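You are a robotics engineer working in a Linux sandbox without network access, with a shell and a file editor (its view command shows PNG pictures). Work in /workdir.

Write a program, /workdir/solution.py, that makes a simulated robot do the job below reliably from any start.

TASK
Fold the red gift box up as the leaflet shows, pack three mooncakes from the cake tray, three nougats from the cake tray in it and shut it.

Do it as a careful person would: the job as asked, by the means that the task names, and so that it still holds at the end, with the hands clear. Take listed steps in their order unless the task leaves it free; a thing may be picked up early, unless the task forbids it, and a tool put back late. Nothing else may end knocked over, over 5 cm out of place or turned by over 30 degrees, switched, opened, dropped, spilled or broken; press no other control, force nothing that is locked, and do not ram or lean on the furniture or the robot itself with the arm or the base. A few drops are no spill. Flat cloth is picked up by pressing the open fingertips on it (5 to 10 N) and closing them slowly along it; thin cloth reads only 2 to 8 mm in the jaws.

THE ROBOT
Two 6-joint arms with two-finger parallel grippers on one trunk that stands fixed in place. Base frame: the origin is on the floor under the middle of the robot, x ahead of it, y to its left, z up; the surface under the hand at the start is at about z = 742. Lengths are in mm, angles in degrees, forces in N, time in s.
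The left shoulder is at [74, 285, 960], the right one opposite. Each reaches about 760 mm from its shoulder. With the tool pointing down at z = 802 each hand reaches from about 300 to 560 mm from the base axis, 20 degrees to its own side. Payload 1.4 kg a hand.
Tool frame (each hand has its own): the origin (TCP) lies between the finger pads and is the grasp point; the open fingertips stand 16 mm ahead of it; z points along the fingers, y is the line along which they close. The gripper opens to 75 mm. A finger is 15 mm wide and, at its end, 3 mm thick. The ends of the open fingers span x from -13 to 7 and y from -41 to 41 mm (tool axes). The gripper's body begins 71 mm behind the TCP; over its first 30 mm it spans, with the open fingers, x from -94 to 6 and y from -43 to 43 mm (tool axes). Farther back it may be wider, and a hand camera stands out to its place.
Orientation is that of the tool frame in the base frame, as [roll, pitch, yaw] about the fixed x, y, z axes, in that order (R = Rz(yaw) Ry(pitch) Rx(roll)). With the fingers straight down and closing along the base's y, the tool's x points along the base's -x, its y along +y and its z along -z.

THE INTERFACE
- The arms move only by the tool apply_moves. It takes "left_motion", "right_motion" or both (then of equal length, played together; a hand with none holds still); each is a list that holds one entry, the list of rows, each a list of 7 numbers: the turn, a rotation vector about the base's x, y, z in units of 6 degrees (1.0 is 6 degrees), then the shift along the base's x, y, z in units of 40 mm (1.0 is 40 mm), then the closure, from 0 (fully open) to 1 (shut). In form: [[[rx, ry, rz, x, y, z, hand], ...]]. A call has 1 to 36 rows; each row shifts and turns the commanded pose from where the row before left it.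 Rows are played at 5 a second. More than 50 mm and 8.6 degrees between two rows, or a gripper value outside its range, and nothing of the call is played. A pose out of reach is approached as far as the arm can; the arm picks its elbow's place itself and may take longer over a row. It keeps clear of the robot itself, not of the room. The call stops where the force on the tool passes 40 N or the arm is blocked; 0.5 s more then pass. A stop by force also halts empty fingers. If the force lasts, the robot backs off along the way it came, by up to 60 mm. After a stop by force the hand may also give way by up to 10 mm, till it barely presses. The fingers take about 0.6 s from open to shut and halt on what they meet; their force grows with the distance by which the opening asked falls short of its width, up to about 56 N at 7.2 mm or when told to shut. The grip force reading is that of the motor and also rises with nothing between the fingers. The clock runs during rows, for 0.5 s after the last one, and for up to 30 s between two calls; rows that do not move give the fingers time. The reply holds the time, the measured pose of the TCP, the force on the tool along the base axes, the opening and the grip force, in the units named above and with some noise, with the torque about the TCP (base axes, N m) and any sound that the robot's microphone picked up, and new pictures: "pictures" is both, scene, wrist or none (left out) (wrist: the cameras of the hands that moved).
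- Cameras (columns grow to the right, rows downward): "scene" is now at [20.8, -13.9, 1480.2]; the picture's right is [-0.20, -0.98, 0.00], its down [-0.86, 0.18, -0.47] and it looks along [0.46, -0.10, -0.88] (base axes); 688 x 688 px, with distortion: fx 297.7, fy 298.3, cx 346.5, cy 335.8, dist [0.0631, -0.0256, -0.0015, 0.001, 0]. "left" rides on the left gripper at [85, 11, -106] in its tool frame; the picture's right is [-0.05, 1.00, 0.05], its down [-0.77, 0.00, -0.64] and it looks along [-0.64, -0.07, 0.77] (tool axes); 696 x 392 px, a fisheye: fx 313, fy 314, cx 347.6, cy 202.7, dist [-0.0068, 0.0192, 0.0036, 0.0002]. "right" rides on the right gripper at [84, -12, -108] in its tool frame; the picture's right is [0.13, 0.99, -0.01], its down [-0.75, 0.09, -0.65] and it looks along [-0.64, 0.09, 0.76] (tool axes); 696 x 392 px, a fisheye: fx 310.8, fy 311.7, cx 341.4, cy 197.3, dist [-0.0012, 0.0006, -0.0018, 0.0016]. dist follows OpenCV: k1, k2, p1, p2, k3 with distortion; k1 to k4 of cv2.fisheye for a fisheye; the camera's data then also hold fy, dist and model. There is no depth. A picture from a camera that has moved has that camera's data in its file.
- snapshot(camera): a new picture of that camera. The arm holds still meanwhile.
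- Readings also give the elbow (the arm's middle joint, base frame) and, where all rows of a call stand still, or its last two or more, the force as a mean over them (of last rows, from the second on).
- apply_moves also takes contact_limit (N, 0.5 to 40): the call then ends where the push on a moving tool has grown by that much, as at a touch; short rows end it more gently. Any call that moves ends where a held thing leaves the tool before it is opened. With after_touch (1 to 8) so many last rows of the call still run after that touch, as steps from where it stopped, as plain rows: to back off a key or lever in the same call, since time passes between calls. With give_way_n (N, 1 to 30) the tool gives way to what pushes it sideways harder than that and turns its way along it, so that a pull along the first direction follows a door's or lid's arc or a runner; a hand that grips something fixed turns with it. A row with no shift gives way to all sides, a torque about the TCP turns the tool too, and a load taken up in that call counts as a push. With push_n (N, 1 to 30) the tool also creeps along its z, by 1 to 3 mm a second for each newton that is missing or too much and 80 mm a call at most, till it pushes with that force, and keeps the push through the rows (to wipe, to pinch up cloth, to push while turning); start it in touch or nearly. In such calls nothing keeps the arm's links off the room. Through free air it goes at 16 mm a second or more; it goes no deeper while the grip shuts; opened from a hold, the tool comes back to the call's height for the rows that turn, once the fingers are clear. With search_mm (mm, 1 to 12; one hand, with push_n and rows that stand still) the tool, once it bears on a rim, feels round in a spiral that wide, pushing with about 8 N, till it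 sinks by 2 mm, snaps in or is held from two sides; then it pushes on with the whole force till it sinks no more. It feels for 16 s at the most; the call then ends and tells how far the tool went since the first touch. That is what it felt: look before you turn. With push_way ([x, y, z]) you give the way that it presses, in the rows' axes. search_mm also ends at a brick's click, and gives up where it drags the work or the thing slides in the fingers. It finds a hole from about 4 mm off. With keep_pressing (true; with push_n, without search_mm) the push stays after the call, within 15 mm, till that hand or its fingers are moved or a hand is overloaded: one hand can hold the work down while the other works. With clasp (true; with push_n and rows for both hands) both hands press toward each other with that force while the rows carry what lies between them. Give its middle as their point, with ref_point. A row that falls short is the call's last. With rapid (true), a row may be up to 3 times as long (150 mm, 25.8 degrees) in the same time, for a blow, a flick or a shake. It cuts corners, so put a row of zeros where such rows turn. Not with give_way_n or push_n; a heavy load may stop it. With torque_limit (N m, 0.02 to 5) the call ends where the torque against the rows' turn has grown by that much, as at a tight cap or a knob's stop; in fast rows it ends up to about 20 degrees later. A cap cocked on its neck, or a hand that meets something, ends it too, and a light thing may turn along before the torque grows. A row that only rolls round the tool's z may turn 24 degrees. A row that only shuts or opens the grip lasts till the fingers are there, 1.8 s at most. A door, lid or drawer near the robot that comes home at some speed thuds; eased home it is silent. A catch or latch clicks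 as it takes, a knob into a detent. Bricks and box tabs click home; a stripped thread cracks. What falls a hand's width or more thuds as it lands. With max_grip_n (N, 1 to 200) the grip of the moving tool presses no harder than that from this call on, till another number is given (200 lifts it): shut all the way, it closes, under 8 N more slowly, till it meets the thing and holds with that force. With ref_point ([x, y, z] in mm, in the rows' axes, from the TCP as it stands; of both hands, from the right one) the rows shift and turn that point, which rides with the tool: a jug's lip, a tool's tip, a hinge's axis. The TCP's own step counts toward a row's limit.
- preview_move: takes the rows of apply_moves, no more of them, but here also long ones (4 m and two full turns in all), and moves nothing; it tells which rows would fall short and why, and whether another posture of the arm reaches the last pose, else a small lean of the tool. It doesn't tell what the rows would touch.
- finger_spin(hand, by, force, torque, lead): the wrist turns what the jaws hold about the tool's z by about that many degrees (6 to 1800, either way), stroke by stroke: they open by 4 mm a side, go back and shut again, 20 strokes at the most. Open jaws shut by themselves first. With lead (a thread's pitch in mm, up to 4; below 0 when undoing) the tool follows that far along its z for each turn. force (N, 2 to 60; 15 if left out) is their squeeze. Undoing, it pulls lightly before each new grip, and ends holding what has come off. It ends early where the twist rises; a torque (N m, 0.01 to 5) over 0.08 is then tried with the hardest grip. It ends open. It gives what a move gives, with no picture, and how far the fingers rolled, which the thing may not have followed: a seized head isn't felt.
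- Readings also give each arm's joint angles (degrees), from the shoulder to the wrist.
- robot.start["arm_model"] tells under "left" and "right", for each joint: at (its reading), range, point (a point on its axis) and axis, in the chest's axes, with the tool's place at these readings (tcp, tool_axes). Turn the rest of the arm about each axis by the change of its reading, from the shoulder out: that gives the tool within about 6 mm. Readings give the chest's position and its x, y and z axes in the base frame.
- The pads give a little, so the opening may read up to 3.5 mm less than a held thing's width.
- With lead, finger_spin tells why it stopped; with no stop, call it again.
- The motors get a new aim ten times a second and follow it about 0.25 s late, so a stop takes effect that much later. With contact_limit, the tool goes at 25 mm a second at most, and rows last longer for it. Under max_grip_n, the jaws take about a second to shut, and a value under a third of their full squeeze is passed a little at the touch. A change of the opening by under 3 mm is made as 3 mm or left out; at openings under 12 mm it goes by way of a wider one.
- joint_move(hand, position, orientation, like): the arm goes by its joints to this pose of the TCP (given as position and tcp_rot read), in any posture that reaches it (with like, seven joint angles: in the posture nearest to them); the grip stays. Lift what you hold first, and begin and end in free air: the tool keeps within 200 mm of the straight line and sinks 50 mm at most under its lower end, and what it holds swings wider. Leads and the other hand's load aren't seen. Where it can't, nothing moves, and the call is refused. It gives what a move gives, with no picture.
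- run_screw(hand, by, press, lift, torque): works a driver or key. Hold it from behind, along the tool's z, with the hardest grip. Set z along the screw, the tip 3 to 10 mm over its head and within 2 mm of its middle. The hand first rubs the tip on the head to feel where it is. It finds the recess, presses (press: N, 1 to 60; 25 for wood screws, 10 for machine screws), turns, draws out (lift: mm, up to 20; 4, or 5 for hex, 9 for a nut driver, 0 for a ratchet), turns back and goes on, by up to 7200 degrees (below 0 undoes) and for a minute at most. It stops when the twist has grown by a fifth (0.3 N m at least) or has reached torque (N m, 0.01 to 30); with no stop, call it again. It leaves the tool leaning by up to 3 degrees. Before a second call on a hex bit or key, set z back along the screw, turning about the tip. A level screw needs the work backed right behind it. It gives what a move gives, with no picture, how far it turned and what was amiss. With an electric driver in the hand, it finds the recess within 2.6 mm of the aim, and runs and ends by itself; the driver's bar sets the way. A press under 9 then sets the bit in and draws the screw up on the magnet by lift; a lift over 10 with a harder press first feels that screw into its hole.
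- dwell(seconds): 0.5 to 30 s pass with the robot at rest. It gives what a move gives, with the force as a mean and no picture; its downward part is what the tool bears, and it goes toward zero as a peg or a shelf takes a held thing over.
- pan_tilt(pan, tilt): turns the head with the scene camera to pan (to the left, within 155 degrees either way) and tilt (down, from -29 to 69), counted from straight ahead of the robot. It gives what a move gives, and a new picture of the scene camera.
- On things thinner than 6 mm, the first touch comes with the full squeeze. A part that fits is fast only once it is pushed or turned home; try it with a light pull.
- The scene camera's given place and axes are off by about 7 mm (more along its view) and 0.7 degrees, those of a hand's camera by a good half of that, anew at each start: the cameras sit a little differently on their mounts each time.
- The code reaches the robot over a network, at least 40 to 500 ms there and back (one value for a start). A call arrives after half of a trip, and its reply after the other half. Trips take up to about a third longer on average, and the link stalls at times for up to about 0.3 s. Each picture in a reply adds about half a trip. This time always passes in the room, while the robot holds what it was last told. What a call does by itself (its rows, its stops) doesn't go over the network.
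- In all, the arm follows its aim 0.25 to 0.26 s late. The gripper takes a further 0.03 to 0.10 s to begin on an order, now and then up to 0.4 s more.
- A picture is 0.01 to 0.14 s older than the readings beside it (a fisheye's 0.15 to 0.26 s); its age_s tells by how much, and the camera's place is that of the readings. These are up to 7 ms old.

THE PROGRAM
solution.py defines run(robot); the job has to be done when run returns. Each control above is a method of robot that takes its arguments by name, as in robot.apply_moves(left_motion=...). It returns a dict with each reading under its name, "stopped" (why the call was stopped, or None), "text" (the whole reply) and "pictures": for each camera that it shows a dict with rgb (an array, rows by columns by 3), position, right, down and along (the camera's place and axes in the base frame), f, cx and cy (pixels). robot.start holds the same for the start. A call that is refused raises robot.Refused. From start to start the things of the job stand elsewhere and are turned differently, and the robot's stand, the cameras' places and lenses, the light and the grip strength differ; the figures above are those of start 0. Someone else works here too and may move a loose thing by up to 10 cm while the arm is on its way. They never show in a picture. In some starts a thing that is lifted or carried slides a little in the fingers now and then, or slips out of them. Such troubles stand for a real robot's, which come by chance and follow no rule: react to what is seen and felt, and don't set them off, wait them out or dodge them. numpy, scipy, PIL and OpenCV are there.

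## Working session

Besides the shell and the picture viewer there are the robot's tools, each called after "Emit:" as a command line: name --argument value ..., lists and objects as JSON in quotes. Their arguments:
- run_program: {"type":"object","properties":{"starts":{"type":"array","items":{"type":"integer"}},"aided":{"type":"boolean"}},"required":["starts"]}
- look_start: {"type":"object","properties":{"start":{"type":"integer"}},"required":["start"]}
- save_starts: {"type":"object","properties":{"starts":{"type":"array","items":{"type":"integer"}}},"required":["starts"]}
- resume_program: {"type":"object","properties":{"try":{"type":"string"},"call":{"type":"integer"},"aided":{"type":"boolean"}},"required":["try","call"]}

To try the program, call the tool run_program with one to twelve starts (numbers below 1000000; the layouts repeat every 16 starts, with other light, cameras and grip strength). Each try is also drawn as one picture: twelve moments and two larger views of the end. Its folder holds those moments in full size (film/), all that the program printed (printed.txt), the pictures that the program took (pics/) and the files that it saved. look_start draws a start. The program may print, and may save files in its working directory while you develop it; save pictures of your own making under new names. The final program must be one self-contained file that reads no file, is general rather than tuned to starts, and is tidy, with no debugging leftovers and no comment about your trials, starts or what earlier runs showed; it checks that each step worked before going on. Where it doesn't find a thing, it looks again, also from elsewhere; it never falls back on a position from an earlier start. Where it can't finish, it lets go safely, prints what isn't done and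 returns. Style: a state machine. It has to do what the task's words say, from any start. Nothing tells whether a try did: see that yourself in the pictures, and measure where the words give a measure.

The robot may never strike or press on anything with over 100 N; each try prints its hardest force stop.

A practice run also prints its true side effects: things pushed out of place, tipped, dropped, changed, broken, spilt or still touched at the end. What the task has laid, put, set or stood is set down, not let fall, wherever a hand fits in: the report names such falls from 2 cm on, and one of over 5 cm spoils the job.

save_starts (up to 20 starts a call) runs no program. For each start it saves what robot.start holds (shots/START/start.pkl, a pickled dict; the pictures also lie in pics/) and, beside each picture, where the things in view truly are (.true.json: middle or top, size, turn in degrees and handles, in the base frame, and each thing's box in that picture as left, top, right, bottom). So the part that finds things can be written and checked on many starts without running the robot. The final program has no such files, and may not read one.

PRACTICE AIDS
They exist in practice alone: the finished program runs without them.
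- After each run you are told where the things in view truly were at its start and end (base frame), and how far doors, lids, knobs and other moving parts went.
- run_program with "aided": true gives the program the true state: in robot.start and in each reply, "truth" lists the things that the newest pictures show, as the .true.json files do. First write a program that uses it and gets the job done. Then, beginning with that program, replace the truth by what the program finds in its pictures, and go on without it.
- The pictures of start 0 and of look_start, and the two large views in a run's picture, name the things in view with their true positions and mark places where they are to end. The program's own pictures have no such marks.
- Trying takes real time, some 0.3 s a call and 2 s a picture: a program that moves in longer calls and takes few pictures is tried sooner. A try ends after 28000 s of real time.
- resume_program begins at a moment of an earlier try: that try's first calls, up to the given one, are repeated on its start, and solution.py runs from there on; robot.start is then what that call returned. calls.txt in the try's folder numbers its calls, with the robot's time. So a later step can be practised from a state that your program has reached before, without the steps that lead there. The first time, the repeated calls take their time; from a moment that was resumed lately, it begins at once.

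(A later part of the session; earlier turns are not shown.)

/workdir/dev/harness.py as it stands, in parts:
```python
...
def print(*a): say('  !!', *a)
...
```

```bash
cd /workdir && cat src/c_arms.py; sed -n 1,400p src/a_geometry.py | grep -n -A60 "^CARD"
```

```text
# ---------------------------------------------------------------- moving

Goal = namedtuple("Goal", "pose opening force", defaults=(None, np.zeros(3)))


def within_reach(hand, pose, margin=8):
    """The pose, with the fingers leaning outward and turning back as far as the joints need to keep a margin."""
    for _ in range(30):
        posture = Posture(hand, pose)
        _, _, elbow, wrist, _, spin = posture.angles
        if elbow > JOINT_RANGE[2, 0] + 2 * margin and wrist < JOINT_RANGE[3, 1] - margin:
            break
        pose = about(pose[:3, 3], posture.axes[1], -1.5) @ pose
    excess = spin - np.clip(spin, *JOINT_RANGE[5] + (margin, -margin))
    return pose @ frame(turn(Z, HANDS[hand] * excess))


def raised(goal, height):
    return goal._replace(pose=shifted(goal.pose, height * Z))


def placed(origin, goal):
    return Goal(origin @ goal.pose, goal.opening, origin[:3, :3] @ goal.force)


class Arms:
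    """Moves the hands to true poses, and leads the soft joints so that they give a wanted force."""

    def __init__(self, robot, belief):
        self.robot, self.belief, self.reading = robot, belief, robot.start
        self.command = self.read_both()
        self.opening = {hand: self.width(hand) for hand in HANDS}
        self.heard = ""

    def note(self, reading):
        self.reading = reading
        self.heard += "".join(re.findall(r"heard:.*", reading["text"]))

    def read(self, hand):
        rotation = Rotation.from_euler("xyz", self.reading[hand + "_tcp_rot"], degrees=True)
        return frame(rotation.as_matrix(), self.reading[hand + "_position"]) @ TIP

    def read_both(self):
        return {hand: self.read(hand) for hand in HANDS}

    def pose(self, hand):
        return self.belief.arm_error(hand, Posture(hand, self.read(hand))) @ self.read(hand)

    def tip(self, hand):
        return self.pose(hand)[:3, 3]

    def width(self, hand):
        return self.reading[hand + "_gripper_width"]

    def carries(self, hand):
        return self.opening[hand] < 1 and self.width(hand) > 15

    def force(self, hand):
        return np.array(self.reading[hand + "_contact_force"])

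    def aim(self, hand, goal):
        pose = goal.pose
        for _ in range(2):
            pose = np.linalg.inv(self.belief.arm_error(hand, Posture(hand, pose))) @ goal.pose
        return within_reach(hand, Posture(hand, pose).led(goal.force), 3)

    def move(self, step=40.0, settle=0, options=(), **paths):
        """Take hands through lists of goals, `step` mm a row; tell why that was stopped, if it was."""
        track = {hand: [(self.command[hand], self.opening[hand])] for hand in paths}
        for goals in zip(*paths.values()):
            legs = {hand: between(track[hand][-1][0], self.aim(hand, goal)) for hand, goal in zip(paths, goals)}
            count = int(max(max(length(spin) / 8, length(shift) / step) for spin, shift in legs.values())) + 1
            for (hand, (spin, shift)), goal in zip(legs.items(), goals):
                pose, opening = track[hand][-1]
                change = 0 if goal.opening is None else goal.opening - opening
                track[hand] += [(frame(turn(spin, share) @ pose[:3, :3], pose[:3, 3] + share * shift),
                                 opening + share * change) for share in np.arange(1, count + 1) / count]
        for points in track.values():
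            points += points[-1:] * settle
        for first in range(0, len(points) - 1, 36):
            parts = {hand: points[first:first + 37] for hand, points in track.items()}
            motions = {hand + "_motion": [list(map(self.row, part, part[1:]))] for hand, part in parts.items()}
            self.note(self.robot.apply_moves(**motions, **dict(options)))
            short = {hand: int(row) for hand, row in re.findall(r"(\w+) hand out of reach.*?row (\d+)", self.reading["text"])}
            for hand, part in parts.items():
                self.command[hand], self.opening[hand] = part[min(short.values(), default=-1) - (hand in short)]
            if self.reading["stopped"] and not short:
                self.command = self.read_both()
            if self.reading["stopped"] or short:
                raise Trouble(self.reading["stopped"] or "a hand fell short of its goal")

    @staticmethod
    def row(start, end):
        spin, shift = between(*(pose @ np.linalg.inv(TIP) for pose, _ in (start, end)))
        return np.r_[spin / 6, shift / 40, np.clip(1 - end[1] / OPEN, 0, 1)].tolist()

    def route(self, hand, goal, height, detour):
        """Goals that take a hand up to a height, across, and down; it turns at the end that is on its own side."""
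        start, end = (within_reach(hand, shifted(pose, Z * max(height - pose[2, 3], 0)))
                      for pose in (self.pose(hand), goal.pose))
        yaws = [bearing(posture.axes[1]) - 90 + HANDS[hand] * posture.angles[5]
                for posture in (Posture(hand, start), Posture(hand, end))]
        lean, shift = between(*(frame(turn(Z, -yaw) @ pose[:3, :3], pose[:3, 3]) for yaw, pose in zip(yaws, (start, end))))
        goals = []
        for share in np.linspace(0, 1, 9):
            turned = np.clip(2 * share - (shift[1] * HANDS[hand] > 0), 0, 1)
            spin = turn(Z, np.interp(turned, (0, 1), yaws)) @ turn(lean, turned) @ turn(Z, -yaws[0])
            aside = detour * min(4 * share, 1, 4 - 4 * share) * HANDS[hand] * Y
            pose = within_reach(hand, frame(spin @ start[:3, :3], start[:3, 3] + share * shift + aside))
            if 0 < share < 1:
                pose = shifted(pose, X * max(26 - deck_gap(Posture(hand, pose).balls(OPEN)), 0))
            goals.append(Goal(pose, np.interp(share, (0, 1), (self.opening[hand], goal.opening))))
        return goals + [goal]

    def schedule(self, height, detour, goals):
        """The least room between the arms, and the hands' paths to their goals if one waits where it would near the other."""
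        routes = {hand: [Goal(self.pose(hand), self.opening[hand])] for hand in HANDS}
        for hand, goal in goals.items():
            routes[hand] += self.route(hand, goal, height, detour)
        left, right = ([Posture(hand, goal.pose).balls(goal.opening) for goal in routes[hand]] for hand in HANDS)
        timings = {(0, 0): (25, [])}
        for i, j in list(np.ndindex(len(left), len(right)))[1:]:
            room, steps = max((timings[key] for key in ((i - 1, j - 1), (i - 1, j), (i, j - 1)) if key in timings),
                              key=lambda timing: timing[0] - 0.5 * len(timing[1]))
            timings[i, j] = min(room, gap(left[i], right[j])), steps + [dict(left=i, right=j)]
        room, steps = timings[i, j]
        return room, {hand: [routes[hand][step[hand]] for step in steps] for hand in goals}

    def travel(self, height, **goals):
        """Take hands over a height to their goals; they swing apart on the way if they have to."""
        self.belief.play.update(dict.fromkeys(goals, 0))
        room, paths = self.schedule(height, 0, goals)
        if room < 10:
            room, paths = max((room + 3, paths), self.schedule(height, 90, goals), key=lambda option: option[0])
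        self.move(48, 1, **paths)
        for hand in goals:  # rows are relative, so in free air their sum is drawn toward the reading
            spin, shift = between(self.command[hand], self.read(hand))
            lost = length(spin) > 2.5 or length(shift) > 10
            self.command[hand] = self.read(hand) if lost else shifted(self.command[hand], 0.25 * shift)

    def part(self):
        """Step the hands sideways for as long as the arms are near each other."""
        for hand in [*HANDS] * 3:
            shifts = np.r_[[0 * Z], 12 * heading(np.arange(0, 360, 30))]
            postures = Posture(hand, shifted(self.read(hand), shifts))
            rooms = gap(postures.balls(OPEN), Posture(other(hand), self.read(other(hand))).balls(OPEN))
            if rooms[0] < 22:
                self.command[hand] = self.read(hand)
                with suppress(Trouble):
                    self.move(12, 1, **{hand: [Goal(shifted(self.pose(hand), shifts[rooms.argmax()] + 3 * Z))]})

    def escape(self, hand, pose):
        """Take a hand to a pose by its joints, which gets it out of a posture that rows cannot leave."""
        if not self.carries(hand):
            self.opening[hand] = max(self.opening[hand], 40)
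            self.robot.apply_moves(**{hand + "_motion": [[[0] * 6 + [float(1 - self.opening[hand] / OPEN)]] * 3]})
        tool = pose @ np.linalg.inv(TIP)
        self.note(self.robot.joint_move(hand=hand, position=tool[:3, 3].tolist(),
                                        orientation=Rotation.from_matrix(tool[:3, :3]).as_euler("xyz", degrees=True).tolist(),
                                        like=np.insert(Posture(hand, pose).angles, 2, 0).tolist()))
        self.command[hand] = self.read(hand)

    def feel(self, depth, **goals):
        """Lower hands through their goals until they bear on something; tell how far above its goal each one does."""
        self.move(20, **{hand: [Goal(shifted(goal.pose, height * Z)) for height in (15, 8, 3)] for hand, goal in goals.items()})
        friction, heights = {hand: np.clip(self.force(hand)[2], 0, 6) for hand in goals}, {}
        for height in np.arange(1, -depth, -1.5):
            self.move(**{hand: [Goal(shifted(goals[hand].pose, height * Z), None, -2 * Z)] for hand in goals.keys() - heights})
            for hand in goals.keys() - heights:
                if self.force(hand)[2] > friction[hand] + 4:
                    heights[hand] = self.tip(hand)[2] - goals[hand].pose[2, 3]
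            if len(heights) == len(goals):
                break
        return heights

    def touch(self, **goals):
        heights = self.feel(16, **goals)
        if len(heights) < len(goals):
            raise Trouble("the fingertips found nothing to bear on")
        if max(heights.values()) > 10:
            raise Trouble("a hand has come down on something else")
        return heights

    def wait(self, seconds):
        self.note(self.robot.dwell(seconds=seconds))
        if self.reading["stopped"]:
            self.command = self.read_both()
            raise Trouble(self.reading["stopped"])

    def view(self, camera):
        picture = self.robot.snapshot(camera=camera)["pictures"][camera]
        return View(camera, picture, {hand: Posture(hand, self.read(hand)) for hand in HANDS})


212:CARD = 3.0
213-Panel = namedtuple("Panel", "parent corners hinge outward")
214-
215-
216-def make_panels():
217-    outlines = {
218-        "floor": (None, [(-101.5, -86.5), (101.5, -86.5), (101.5, 86.7), (-101.5, 86.7)]),
219-        "front wall": ("floor", [(-103, -86.5), (103, -86.5), (103, -139.6), (-103, -139.6)]),
220-        "wall top": ("front wall", [(-100, -139.6), (100, -139.6), (100, -146.4), (-100, -146.4)]),
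221-        "inner wall": ("wall top", [(-99, -146.4), (99, -146.4), (96.5, -196), (-96.5, -196)]),
222-        "back wall": ("floor", [(-103, 86.7), (103, 86.7), (103, 140), (-103, 140)]),
223-        "lid": ("back wall", [(-97, 140), (97, 140), (97, 303), (-97, 303)]),
224-        "lid flap": ("lid", [(-90, 303), (90, 303), (80, 347), (-80, 347)]),
225-    }
226-    ear = np.array([(104, 83.3), (152.5, 83.3), (152.5, 122.5), (142.5, 142.5), (104, 142.5)])
227-    wall = np.array([(101.5, -84), (101.5, 84), (154.5, 84), (154.5, -84)])
228-    wing = np.array([(97, 295.5), (97, 146.5), (112, 155), (126, 171), (141, 196), (141, 279)])
229-    for side, sign in (("left", -1), ("right", 1)):
230-        outlines[side + " side"] = ("floor", wall * (sign, 1))
231-        outlines[side + " front ear"] = (side + " side", ear * (sign, -1))
232-        outlines[side + " back ear"] = (side + " side", ear * (sign, 1))
233-        outlines[side + " lid wing"] = ("lid", wing * (sign, 1))
234-    panels = {}
235-    for name, (parent, outline) in outlines.items():
236-        corners = np.c_[outline, np.zeros(len(outline))]
237-        hinge = corners[:2].mean(0)
238-        normal = unit(np.cross(corners[1] - corners[0], Z))
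239-        panels[name] = Panel(parent, corners, hinge, normal * np.sign(normal @ (corners[2] - hinge)))
240-    return panels
241-
242-
243-PANELS = make_panels()
244-FOLDS = list(PANELS)[1:]
245-
246-
247-def panel_poses(box, angles):
248-    """For each panel, the pose that takes the flat blank to where that panel is."""
249-    poses = {"floor": box}
250-    for name in FOLDS:
251-        parent, _, hinge, outward = PANELS[name]
252-        poses[name] = poses[parent] @ about(hinge, np.cross(outward, Z), angles[name])
253-    return poses
254-
255-
256-def carried_by(fold, name):
257-    return name is not None and (name == fold or carried_by(fold, PANELS[name].parent))
258-
259-
260-def borders(corners):
261-    """The start, the end and the outward normal of each border of a convex outline."""
262-    ends = np.roll(corners, -1, 0)
263-    normals = unit(np.cross(ends - corners, Z))
264-    return corners, ends, normals * np.sign(normals[0] @ (corners[0] - corners.mean(0)))
265-
266-
267-def make_marks():
268-    """Points along all borders: their panel, place and outward normal, and whether the card is cut there."""
269-    marks = []
270-    for index, (name, panel) in enumerate(PANELS.items()):
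271-        creases = [other.hinge for key, other in PANELS.items() if name in (key, other.parent)]
272-        for start, end, normal in zip(*borders(panel.corners)):
```

```bash
cd /workdir && cat > dev/rollstat.py <<'E'
import glob,re,sys
for f in sorted(glob.glob('runs/*/log.txt')):
    run=int(f.split('/')[1][:3])
    if run<96: continue
    st={}; out=[]; clicks=0; seg=[]; stall=None
    for line in open(f):
        if line.startswith('#'):
            for k,v in re.findall(r'\b(fw|wt|iw|ls|rs|lfe|rfe)=(-?\d+)',line): st[k]=int(v)
            if 'click' in line: clicks+=1
            seg.append(line)
            if st.get('iw',0)>100 and st.get('fw',0)>85: stall=(st['wt'],st['iw'])
        if line.startswith('=='):
            if 'roll front' in line and len(seg)>3:
                out.append(f"{'C' if clicks else '-'}{len(seg)} {stall or ''}({st.get('fw')},{st.get('wt')},{st.get('iw')})")
            seg=[];clicks=0;stall=None
    if out: print(f.split('/')[1],' | '.join(out))
E
python dev/rollstat.py | awk '{print}' | cut -c1-230 > tmp/rs.txt; wc -l tmp/rs.txt; grep -c '|' tmp/rs.txt; grep '|' tmp/rs.txt; echo; grep -v '|' tmp/rs.txt | grep ')(' | head -40
```

```text
91 tmp/rs.txt
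12
096_start2 -39 (63, 117)(90,63,117) | C38 (66, 114)(90,81,98)
097_start46 -51 (92,70,23) | C46 (74, 106)(90,84,95)
100_start57 -35 (56, 112)(89,77,92) | C28 (72, 108)(90,80,99)
100_start66 -52 (68, 112)(90,68,112) | C34 (74, 106)(90,84,95)
101_start50 -61 (65, 114)(90,65,114) | C63 (68, 112)(90,81,98)
101_start61 C46 (80, 101)(90,81,98) | -11 (90,82,98)
102_start81 -51 (85,54,49) | C40 (77, 103)(90,81,98)
102_start87 -39 (69, 109)(90,69,109) | C35 (70, 110)(90,80,99)
103_start94 -52 (69, 111)(90,69,111) | C30 (78, 103)(90,81,98)
103_start95 -70 (58,94,1) | -61 (58,91,0) | -54 (58,94,0) | -33 (91,90,1) | -25 (91,90,1) | -23 (91,90,1) | -70 (58,93,0)
104_start127 -47 (59,95,1) | -65 (59,93,0) | -70 (59,95,2) | -82 (59,95,0) | -86 (59,92,0) | -38 (87,94,2) | -26 (86,92,4)
111_start136 -61 (70, 108)(54,42,64) | -25 (8,53,63) | -46 (0,58,86) | -51 (16,42,57) | -43 (13,38,53) | -51 (10,38,54) | -43 (13,41,57)

096_start0 C45 (80, 101)(90,84,95)
096_start3 C47 (71, 109)(90,80,99)
096_start5 C39 (77, 103)(90,87,92)
096_start6 C40 (67, 113)(90,80,99)
096_start7 C35 (72, 108)(90,81,98)
097_start32 C78 (79, 101)(90,81,98)
097_start33 C34 (70, 110)(90,80,99)
097_start36 C37 (80, 101)(90,80,99)
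097_start37 C35 (78, 103)(90,83,96)
097_start40 C36 (75, 105)(90,82,98)
097_start41 C38 (74, 106)(90,82,97)
097_start42 C35 (74, 106)(90,81,98)
097_start43 C45 (78, 102)(90,83,96)
097_start44 C41 (80, 101)(90,80,99)
097_start45 C48 (74, 106)(90,81,98)
097_start47 C37 (71, 109)(90,81,98)
100_start48 C39 (70, 110)(90,81,98)
100_start49 C41 (71, 110)(90,84,95)
100_start50 -38 (75, 105)(90,75,105)
100_start51 C77 (68, 112)(90,80,99)
100_start54 C45 (80, 101)(90,80,99)
100_start55 C47 (76, 104)(90,81,98)
100_start56 C47 (63, 117)(90,86,93)
100_start60 C35 (69, 111)(90,82,97)
100_start62 C56 (71, 109)(90,80,99)
101_start52 C37 (80, 101)(90,80,99)
101_start53 C53 (79, 101)(90,83,96)
101_start57 C38 (72, 108)(90,81,98)
101_start58 C42 (71, 110)(90,80,99)
101_start59 C35 (67, 113)(90,80,99)
101_start63 C52 (79, 101)(90,83,96)
101_start65 C35 (80, 101)(90,80,99)
101_start66 C57 (80, 101)(90,80,99)
101_start72 C41 (74, 106)(90,85,94)
101_start77 C47 (79, 102)(90,83,96)
102_start80 C53 (78, 102)(90,85,94)
102_start82 C36 (78, 102)(90,81,98)
102_start83 C47 (80, 101)(90,80,99)
102_start84 C36 (65, 115)(90,80,99)
102_start85 C47 (76, 104)(90,84,95)
```

```bash
cd /workdir && cat > dev/pinchstat.py <<'E'
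import glob,re,sys,json
for f in sorted(glob.glob('runs/*/log.txt')):
    run=int(f.split('/')[1][:3])
    if run<100: continue
    d=f.rsplit('/',1)[0]
    calls={}
    for line in open(d+'/calls.txt'):
        m=re.match(r'\s*(\d+)',line)
        if m: calls[int(m.group(1))]=line
    lines=[l for l in open(f)]
    st={}; seg=[]
    for line in lines:
        if line.startswith('#'):
            for k,v in re.findall(r'\b(fw|wt|iw)=(-?\d+)',line): st[k]=int(v)
            seg.append((line,dict(st)))
        if line.startswith('=='):
            if 'roll front' in line and len(seg)>3:
                out=[]; started=False; click=any('click' in l for l,_ in seg)
                for l,s in seg:
                    ws=[int(w) for w in re.findall(r' w(\d+)',l)]
                    w=max(ws) if ws else -1
                    if not started and 0<w<=23 and s.get('fw',0)>80: started=True
                    if started and len(out)<6: out.append(f"w{w}{'!' if '!' in l else ''}:{s.get('wt')}/{s.get('iw')}")
                print(d[5:], 'C' if click else '-', ' '.join(out))
            seg=[]
E
python dev/pinchstat.py > tmp/ps.txt; grep ' - ' tmp/ps.txt | grep -v "start95\|104_start127" ; echo; grep ' C ' tmp/ps.txt | tail -42
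```

```text
100_start50 - w21!:56/102 w15:58/111 w9:60/120 w8:60/120 w8:60/120 w8:60/120
100_start57 - w17:45/117 w16:46/120 w15:46/121 w15:46/122 w15:46/122 w15:46/122
100_start61 - w23:86/72 w17:81/84 w17:82/84 w17:82/84 w17:82/84 w18:82/84
100_start66 - w21:63/96 w13:65/108 w8:64/115 w9:63/117 w8:63/117 w8:62/117
101_start50 - w22:51/106 w17!:53/113 w10:55/121 w10:56/120 w10:56/120 w10:56/120
101_start61 - 
102_start81 - 
102_start87 - w22:75/85 w14!:73/97 w11:70/107 w11:70/108 w10:70/108 w10:70/108
103_start94 - w19:38/116 w-1:46/122 w11:52/122 w11:54/122 w11:54/121 w11:54/121
111_start136 - w22:80/79 w14!:66/103 w10:70/108 w10:69/109 w10:69/109 w10:69/109
111_start136 - 
111_start136 - 
111_start136 - 
111_start136 - 
111_start136 - 
111_start136 - 

102_start84 C w22!:46/111 w16!:49/118 w11:52/122 w11:54/121 w11:54/121 w11:54/121
102_start85 C w16!:44/122 w13:48/123 w10:53/123 w-1:58/122 w8:59/121 w8:59/120
102_start86 C w17:49/115 w13:51/121 w9:56/122 w-1:59/120 w9:59/120 w9:60/120
102_start87 C w17:48/115 w12:54/120 w10:56/120 w10:56/120 w10:58/120 w10:59/120
102_start88 C w18!:44/116 w16!:46/121 w13:50/122 w9:56/122 w-1:58/121 w9:59/120
102_start89 C w18!:43/120 w14:46/123 w11:52/123 w-1:58/121 w8:59/120 w8:59/120
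102_start90 C w16:44/121 w15:45/122 w10:52/123 w-1:58/121 w9:59/120 w9:59/120
102_start91 C w22:53/104 w16!:52/114 w10:55/121 w10:56/121 w10:56/121 w10:57/121
103_start104 C w21:71/88 w14:70/101 w11:70/107 w9:70/110 w9:70/110 w9:69/111
103_start109 C w21:52/105 w15!:54/113 w10:57/121 w10:57/120 w10:58/120 w10:58/120
103_start59 C w16!:47/119 w13:49/122 w9:57/122 w-1:58/121 w9:59/120 w9:59/120
103_start72 C w16:48/116 w13:48/122 w10:54/122 w-1:58/121 w8:59/120 w8:59/120
103_start81 C w23:46/105 w17:52/113 w14:50/119 w10:53/122 w-1:58/121 w9:59/120
103_start88 C w23!:52/104 w16!:51/116 w9:58/121 w9:59/120 w9:59/120 w9:59/120
103_start92 C w22:51/104 w16!:52/115 w11:53/121 w11:53/121 w11:53/121 w11:53/121
103_start93 C w21:52/106 w14!:56/114 w9:58/120 w9:59/120 w9:59/120 w9:60/120
103_start94 C w21!:53/109 w15!:56/114 w9:59/120 w9:60/119 w9:60/119 w9:60/119
103_start97 C w17:50/114 w15:48/120 w10:53/123 w-1:59/120 w9:59/120 w9:59/120
103_start99 C w15!:45/122 w14:45/122 w10:52/123 w-1:58/121 w8:59/120 w8:59/120
104_start110 C w17:49/115 w13:51/121 w8:57/122 w-1:59/121 w8:59/120 w8:59/120
104_start111 C w21!:52/106 w16:55/112 w11:56/120 w9:58/121 w9:59/121 w9:59/120
104_start112 C w16!:48/119 w13:50/122 w10:55/122 w-1:58/121 w9:59/120 w9:59/120
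104_start113 C w16!:51/116 w10:56/121 w10:56/121 w10:56/121 w10:56/121 w10:56/121
104_start116 C w19:41/114 w-1:48/119 w12:51/122 w10:55/122 w-1:58/121 w8:59/120
104_start120 C w20:37/113 w-1:48/121 w12:52/122 w11:53/122 w11:53/122 w11:53/121
104_start125 C w17:51/114 w15:49/119 w10:54/122 w-1:58/121 w9:59/120 w9:59/120
104_start32 C w23:56/100 w18!:54/112 w10:57/120 w9:58/120 w9:58/120 w9:58/120
104_start46 C w22!:49/106 w15!:55/114 w9:58/120 w9:59/120 w9:59/120 w9:59/120
104_start50 C w16!:50/117 w12:52/122 w11:53/121 w11:53/121 w11:53/121 w11:53/121
104_start95 C w23:66/91 w15:68/104 w9:69/111 w9:69/111 w9:68/112 w9:68/112
105_start127 C w23:56/98 w17!:58/109 w9:59/120 w9:59/120 w9:60/120 w9:60/120
111_start132 C w14!:46/122 w14:46/122 w11:51/123 w-1:59/121 w9:59/120 w9:59/120
111_start134 C w21:55/105 w16!:57/111 w10:58/120 w10:58/120 w10:58/120 w10:58/120
111_start137 C w21:72/87 w17!:71/96 w12:70/105 w9:70/110 w9:70/110 w9:70/110
111_start139 C w17:49/115 w9:57/122 w9:59/121 w9:59/120 w9:59/120 w9:59/120
111_start141 C w22:55/102 w15:58/111 w9:59/120 w9:60/120 w9:60/120 w9:60/120
111_start143 C w22:54/104 w17!:55/111 w9:58/120 w9:59/120 w9:59/120 w9:60/120
111_start145 C w17:49/114 w15:49/119 w11:52/122 w-1:58/121 w9:59/120 w9:59/120
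111_start148 C w22!:47/111 w16!:50/118 w10:54/122 w10:57/121 w10:57/121 w9:58/120
111_start210 C w21:54/103 w17:56/111 w9:58/121 w9:59/120 w9:59/120 w9:59/120
111_start212 C w23:42/108 w17:47/114 w14:50/118 w10:54/122 w-1:57/121 w9:58/120
111_start223 C w22:57/102 w15!:59/112 w9:59/120 w9:59/119 w8:59/120 w8:59/120
```

```bash
cd /workdir && cat dev/b.py dev/dark.py dev/sub.py; sed -n 1,200p dev/harness.py; cat src/d_plan.py; ls runs/111_start136 | head -30
```

```text
# b.py exp [run call] : sources + harness + experiment -> solution.py ;  b.py final : sources only
import sys,glob,base64,zlib
s=''.join(open(f).read() for f in sorted(glob.glob('/workdir/src/*.py')))
if sys.argv[1]!='final':
    st=''
    if len(sys.argv)>2:
        r,_,k=sys.argv[2].partition('.'); d=sorted(glob.glob(f'/workdir/runs/{int(r):03d}_'+('start'+k if k else '*')))[0]; st=base64.b64encode(zlib.compress(open(f'{d}/cp{sys.argv[3]}.pkl','rb').read())).decode()
    s+=open('/workdir/dev/harness.py').read()+f'STATE={st!r}\n'+open(f'/workdir/dev/{sys.argv[1]}.py').read()
compile(s,'s','exec'); open('/workdir/solution.py','w').write(s)
_View = View.__init__
def _dark(self, camera, picture, postures):
    if camera == DARK:
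        rgb = np.asarray(picture['rgb']) / 255.
        rgb = rgb ** 1.35 * (135, 116, 102) + np.random.default_rng(0).normal(0, 2.2, rgb.shape)
        picture = dict(picture, rgb=rgb.clip(0, 255).astype(np.uint8))
    _View(self, camera, picture, postures)
View.__init__ = _dark
_main = main
def main(j):
    global DARK
    DARK = ('right', 'scene', 'right', None)[int(np.asarray(SPY.start['pictures']['scene']['rgb']).sum()) % 4]
    say('DARK', DARK); _main(j)
def sub(f,a,b):
    f='/workdir/'+f; s=open(f).read(); assert s.count(a)==1,(f,a,s.count(a)); open(f,'w').write(s.replace(a,b))
def cut(f,a,b,new):
    s=open('/workdir/'+f).read(); i=s.index(a); k=s.index(b,i); open('/workdir/'+f,'w').write(s[:i]+new+s[k:])
W='src/f_worker.py'; J='src/g_job.py'; T='src/bb_things.py'; E_='src/e_ways.py'; C='src/c_arms.py'; G='src/a_geometry.py'; S='src/b_sight.py'; P='src/d_plan.py'

# ================= dev harness
import pickle, base64, traceback, zlib, time as _time, sys as _sys
np.set_printoptions(precision=1, suppress=True, linewidth=170)
LOG = open('log.txt', 'w')
def say(*a): _print(*a, file=LOG, flush=True)
_print = print
def print(*a): say('  !!', *a)
def ab(n): return {'lid': 'lid'}.get(n, ''.join(w[0] for w in n.split()))
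def I(v): return '(' + ','.join('%.0f' % x for x in np.ravel(v)) + ')'
def PB(b): return I([*b[:2, 3], bearing(b[:, 0])])
class Spy:
    def __init__(s, r, n): s.r = r; s.n = n; s.start = r.start; s.Refused = r.Refused; s.log = []; s.T = {}; s.said = {}; s.job = None; s.last = r.start; s.truth(r.start)
    def truth(s, r):
        o = ''
        for t in r.get('truth') or []:
            n = t['name'].replace('red gift box ', ''); s.T[n] = t
            v = round(t['now']) if 'now' in t else (*map(int, t['centre']), int(t['yaw']), t['tilt']) if n in ('red gift box', 'cake tray') else 0
            if v != s.said.get(n, 0): s.said[n] = v; o += ' %s=%s' % (ab(n), str(v).replace(' ', ''))
        return o
    def __getattr__(s, name):
        def call(**k):
            r = getattr(s.r, name)(**k); s.n += 1
            if name == 'preview_move': return r
            s.last = {**s.last, **r}
            o = ''
            f = lambda v: ' '.join('%.0f' % x for x in v)
            for h in HANDS:
                if h + '_motion' in k and s.job:
                    A = s.job.arms; A.reading = r
                    o += ' %s[%s] F(%s) w%.0f' % (h[0], ' '.join('%.1f' % x for x in apply(np.linalg.inv(s.job.belief.box), A.tip(h))), f(r[h + '_contact_force']), r[h + '_gripper_width'])
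            for l in r['text'].split('\n'):
                if l and not l.startswith(('time_s', 'left_', 'right_', 'chest', 'head pan', 'left joints allow', 'right joints allow', 'taken', 'stops so far')): o += ' !' + l[:260]
            o += s.truth(r)
            if o: say('#%d' % s.n + o)
            pics = {c: dict(p, rgb=cv2.imencode('.jpg', np.asarray(p['rgb']), [1, 96, cv2.IMWRITE_JPEG_SAMPLING_FACTOR, cv2.IMWRITE_JPEG_SAMPLING_FACTOR_444])[1]) for c, p in (r.get('pictures') or {}).items()}
            s.log.append(dict(n=s.n, name=name, args=k, r={**s.last, 'pictures': pics}, T=dict(s.T), B=pickle.dumps(s.job.belief.__dict__) if pics else None))
            return r
        return call
    def mark(s, tag):
        j = s.job
        say('== %s @%d t=%.0f cpu=%.0f' % (tag, s.n, s.last['time_s'], _time.process_time()))
        flat = lambda v: ('NT', type(v).__name__, tuple(v)) if hasattr(v, '_fields') else [flat(x) for x in v] if type(v) is list else v
        open('cp%d.pkl' % s.n, 'wb').write(pickle.dumps((s.n, j.belief.__dict__, j.arms.command, j.arms.opening, {k: flat(v) for k, v in j.__dict__.items() if k not in ('arms', 'belief', 'robot')})))
def unflat(v): return globals()[v[1]](*v[2]) if type(v) is tuple and len(v) == 3 and type(v[0]) is str and v[0] == 'NT' else [unflat(x) for x in v] if type(v) is list else v
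def wrap(owner, name, after):
    f = owner[name] if type(owner) is dict else getattr(owner, name)
    def g(*a, **k):
        r = None
        try:
            r = f(*a, **k); return r
        finally: after(r, *a, **k)
    owner.__setitem__(name, g) if type(owner) is dict else setattr(owner, name, g)
AG = [0]; SAID = {}
def _upd(r, B, views): AG[0] = r or 0; SPY.log[-1].setdefault('fits', []).append((None, pickle.dumps(B.__dict__), [v.camera for v in views]))
def _fit(tag):
    def f(r, j, *a, **k):
        A = j.belief.angles; T = SPY.T; b = T.get('red gift box')
        say('   %s %.2f' % (tag, AG[0]), *([PB(j.belief.box) + ('e' + I([*(j.belief.mean[:3] - b['centre']), wrapped(j.belief.mean[3] - b['yaw'])]) if b else '')] * (tag != 'gl')),
            *['%s=%.0f' % (ab(n), A[n]) + ('(%.0f)' % T[n]['now'] if n in T and abs(T[n]['now'] - A[n]) > 2 else '') for n in FOLDS
              if tag != 'gl' and (abs(A[n] - SAID.get(n, 0)) > 4 or (n in T and abs(T[n]['now'] - A[n]) > 8))])
        if tag != 'gl': SAID.update(A)
    return f
def _ch(c): return I([x for x in c if np.ndim(x) == 0 and not isinstance(x, Crease)]) if np.ndim(c[0]) == 0 else ''
def _lean(w): return '%.0f' % np.degrees(np.arccos(-w.goals[0].pose[2, 2].clip(-1, 1)))
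def _tray(r, j, *a):
    t = SPY.T.get('cake tray')
    if j.tray: say('   tray', PB(j.tray.pose) + I(j.tray.size[:2]), '%.2f' % j.tray.match, 'e' + I(j.tray.pose[:2, 3] - t['centre'][:2]) if t else '', ''.join(sorted(c.kind[0] for c in j.cakes)))
def _cake(r, view, guess, spread, *a, **k):
    if r and _sys._getframe(2).f_code.co_name != 'find_cakes':
        T = [t for t in SPY.last.get('truth') or [] if t['name'] == r.kind]; t = min(T, key=lambda t: length(r.foot - t['centre']), default=None)
        say('   cake', r.kind[0], I(r.foot - guess.foot), '%.0f %.2f' % (r.size, r.match), 'e' + I([*(r.foot - t['centre'])[:2], wrapped(r.yaw - t['yaw'], 90)]) if t else '')
def instrument():
    wrap(Belief, 'update', _upd); wrap(Worker, 'survey', _fit('sv')); wrap(Worker, 'glance', _fit('gl')); wrap(Worker, 'calibrate', _fit('cal'))
    wrap(Worker, 'hover', lambda r, j, ways: say('   ways', *[h[0] + _ch(w.choice) + _lean(w) for h, w in ways.items()]))
    wrap(Worker, 'best_place', lambda r, j, *a: r is None or np.allclose(r, j.belief.box) or say('   slide', PB(r)))
    wrap(Worker, 'see_tray', _tray); wrap(globals(), 'fit_cake', _cake)
def until(j, *ends):
    while j.state in STATES and j.state not in ends:
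        n = SPY.n; s = j.state; j.step()
        if SPY.n > n: SPY.mark(s)
def main(j): until(j); say('END', j.state); j.finish()
def run(robot):
    global SPY
    st = pickle.loads(zlib.decompress(base64.b64decode(STATE))) if STATE else None
    SPY = Spy(robot, st[0] if st else 0); j = SPY.job = Job(SPY); instrument()
    if st: j.belief.__dict__.update(st[1]); j.arms.command, j.arms.opening = st[2:4]; j.__dict__.update({k: unflat(v) for k, v in st[4].items()})
    try: main(j)
    except Exception: say("EXC " + "".join(traceback.format_exc().splitlines(1)[-1:])[:300] + " ".join(f"{f.name}:{f.lineno}" for f in traceback.extract_tb(_sys.exc_info()[2])))
    finally:
        SPY.mark('end'); pickle.dump(SPY.log, open('out2.pkl', 'wb'))

# ---------------------------------------------------------------- choosing how to work

Way = namedtuple("Way", "cost choice goals")
Work = namedtuple("Work", "strokes holds spacing", defaults=(None, 17))
Plan = namedtuple("Plan", "cost ways")
Room = namedtuple("Room", "table obstacles tried")


def shortage(room, least, ample):
    """The cost of having less than ample room."""
    return np.where(room < least, np.inf, np.maximum(ample - room, 0))


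class Ways:
    """Ways for a hand to do something, each with equally many goals; at the first it keeps clear of obstacles."""

    def __init__(self, ways, obstacles=NOTHING, hands=tuple(HANDS)):
        self.ways, self.hands = list(ways), hands
        self.poses, self.openings, self.forces = (np.array([[goal[part] for goal in way.goals] for way in self.ways])
                                                  for part in range(3))
        room = gap(hand_balls(self.poses[:, 0], self.openings[:, 0]), obstacles)
        self.costs = [way.cost for way in self.ways] + shortage(room, 2, 15)

    def rate(self, hand, origin, room, bound):
        """The cost, the number and the swept balls of each way that costs an arm less than a bound, cheapest first."""
        numbers = np.flatnonzero(self.costs < bound)
        numbers = numbers[Posture(hand, origin @ self.poses[numbers]).margin.min(1) > 5]
        if not len(numbers):
            return []
        posture, openings, forces = Posture(hand, origin @ self.poses[numbers]), self.openings[numbers], self.forces[numbers]
        led = Posture(hand, posture.led(forces @ origin[:3, :3].T))  # the robot also judges the pose that is asked of it
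        balls = np.concatenate([posture.balls(openings), led.balls(openings)[:, :, 8:]], 2)
        near = room.obstacles[length(room.obstacles[:, :2] - balls[:, :, 0, :2].mean((0, 1))) < 330]
        inside = inset(room.table, balls[:, :, :2, :3]).min(2)
        footing = np.where((abs(inside + 35) < 15) & (openings > 0), 25, shortage(inside, 28, 45))  # not on the table's rim
        likeness = sum(np.exp(-np.linalg.norm((posture.pose[:, 0] - pose) * (2, 2, 2, 0.02), axis=(1, 2))) for pose in room.tried)
        costs = (self.costs[numbers] + 25 * likeness + 1.5 * shortage(np.minimum(posture.margin, led.margin).min(1), 5, 18)
                 + 0.02 * (length(forces) * shortage(posture.angles[..., 2], 0, 60)).max(1)  # a stretched arm misreads forces
                 + np.where(self.poses[numbers, :, 2, 3] < 6, footing, 0).max(1)
                 + shortage(np.minimum(deck_gap(balls) - 16, gap(balls[:, :, :20], near)).min(1), 2, 15))
        return [(costs[index], numbers[index], balls[index, :, 8:].reshape(-1, 4))
                for index in np.argsort(costs) if costs[index] < bound]


def plan(work, origin, room, bound=999):
    """The cheapest stroke of one hand and, where the work needs it, the way for the other hand to hold against it."""
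    best = Plan(bound, {})
    for hand in work.strokes.hands:
        strokes = work.strokes.rate(hand, origin, room, best.cost)[:20]
        if strokes and not work.holds:
            best = Plan(strokes[0][0], {hand: work.strokes.ways[strokes[0][1]]})
        holds = strokes and work.holds and work.holds.rate(other(hand), origin, room, best.cost - strokes[0][0])
        if not holds:
            continue
        costs, numbers, balls = map(np.array, zip(*holds))
        for cost, number, swept in strokes:
            push = work.strokes.ways[number].goals[1]
            swept = np.r_[swept, swept[:23] + (0, 0, 65, 0), swept[10:23] - (0, 0, 40, 0)]  # while one hand or both hover
            twist = abs(np.cross(push.pose[:3, 3] - work.holds.poses[numbers, 0, :3, 3], push.force)[:, 2])
            totals = cost + costs + 0.08 * shortage(-twist, -600, 0)
            rough = totals + shortage(gap(balls[:, 7:10], swept) - work.spacing, 0, 25)  # by the camera and the wrist alone
            batch = np.argsort(rough)[:min((rough < best.cost).sum(), 80)]
            sums = totals[batch] + shortage(gap(balls[batch], swept) - work.spacing, 0, 25)
            if sums.min(initial=np.inf) < best.cost:
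                hold = work.holds.ways[numbers[batch[sums.argmin()]]]
                best = Plan(sums.min(), {hand: work.strokes.ways[number], other(hand): hold})
    return best

calls.txt
cp107.pkl
cp156.pkl
cp192.pkl
cp215.pkl
cp236.pkl
cp257.pkl
cp27.pkl
cp292.pkl
cp30.pkl
cp378.pkl
cp405.pkl
cp412.pkl
cp464.pkl
cp471.pkl
cp50.pkl
cp544.pkl
cp606.pkl
cp667.pkl
cp674.pkl
cp736.pkl
cp743.pkl
cp744.pkl
film
film.png
log.txt
out2.pkl
pics
printed.txt
solution.py
```

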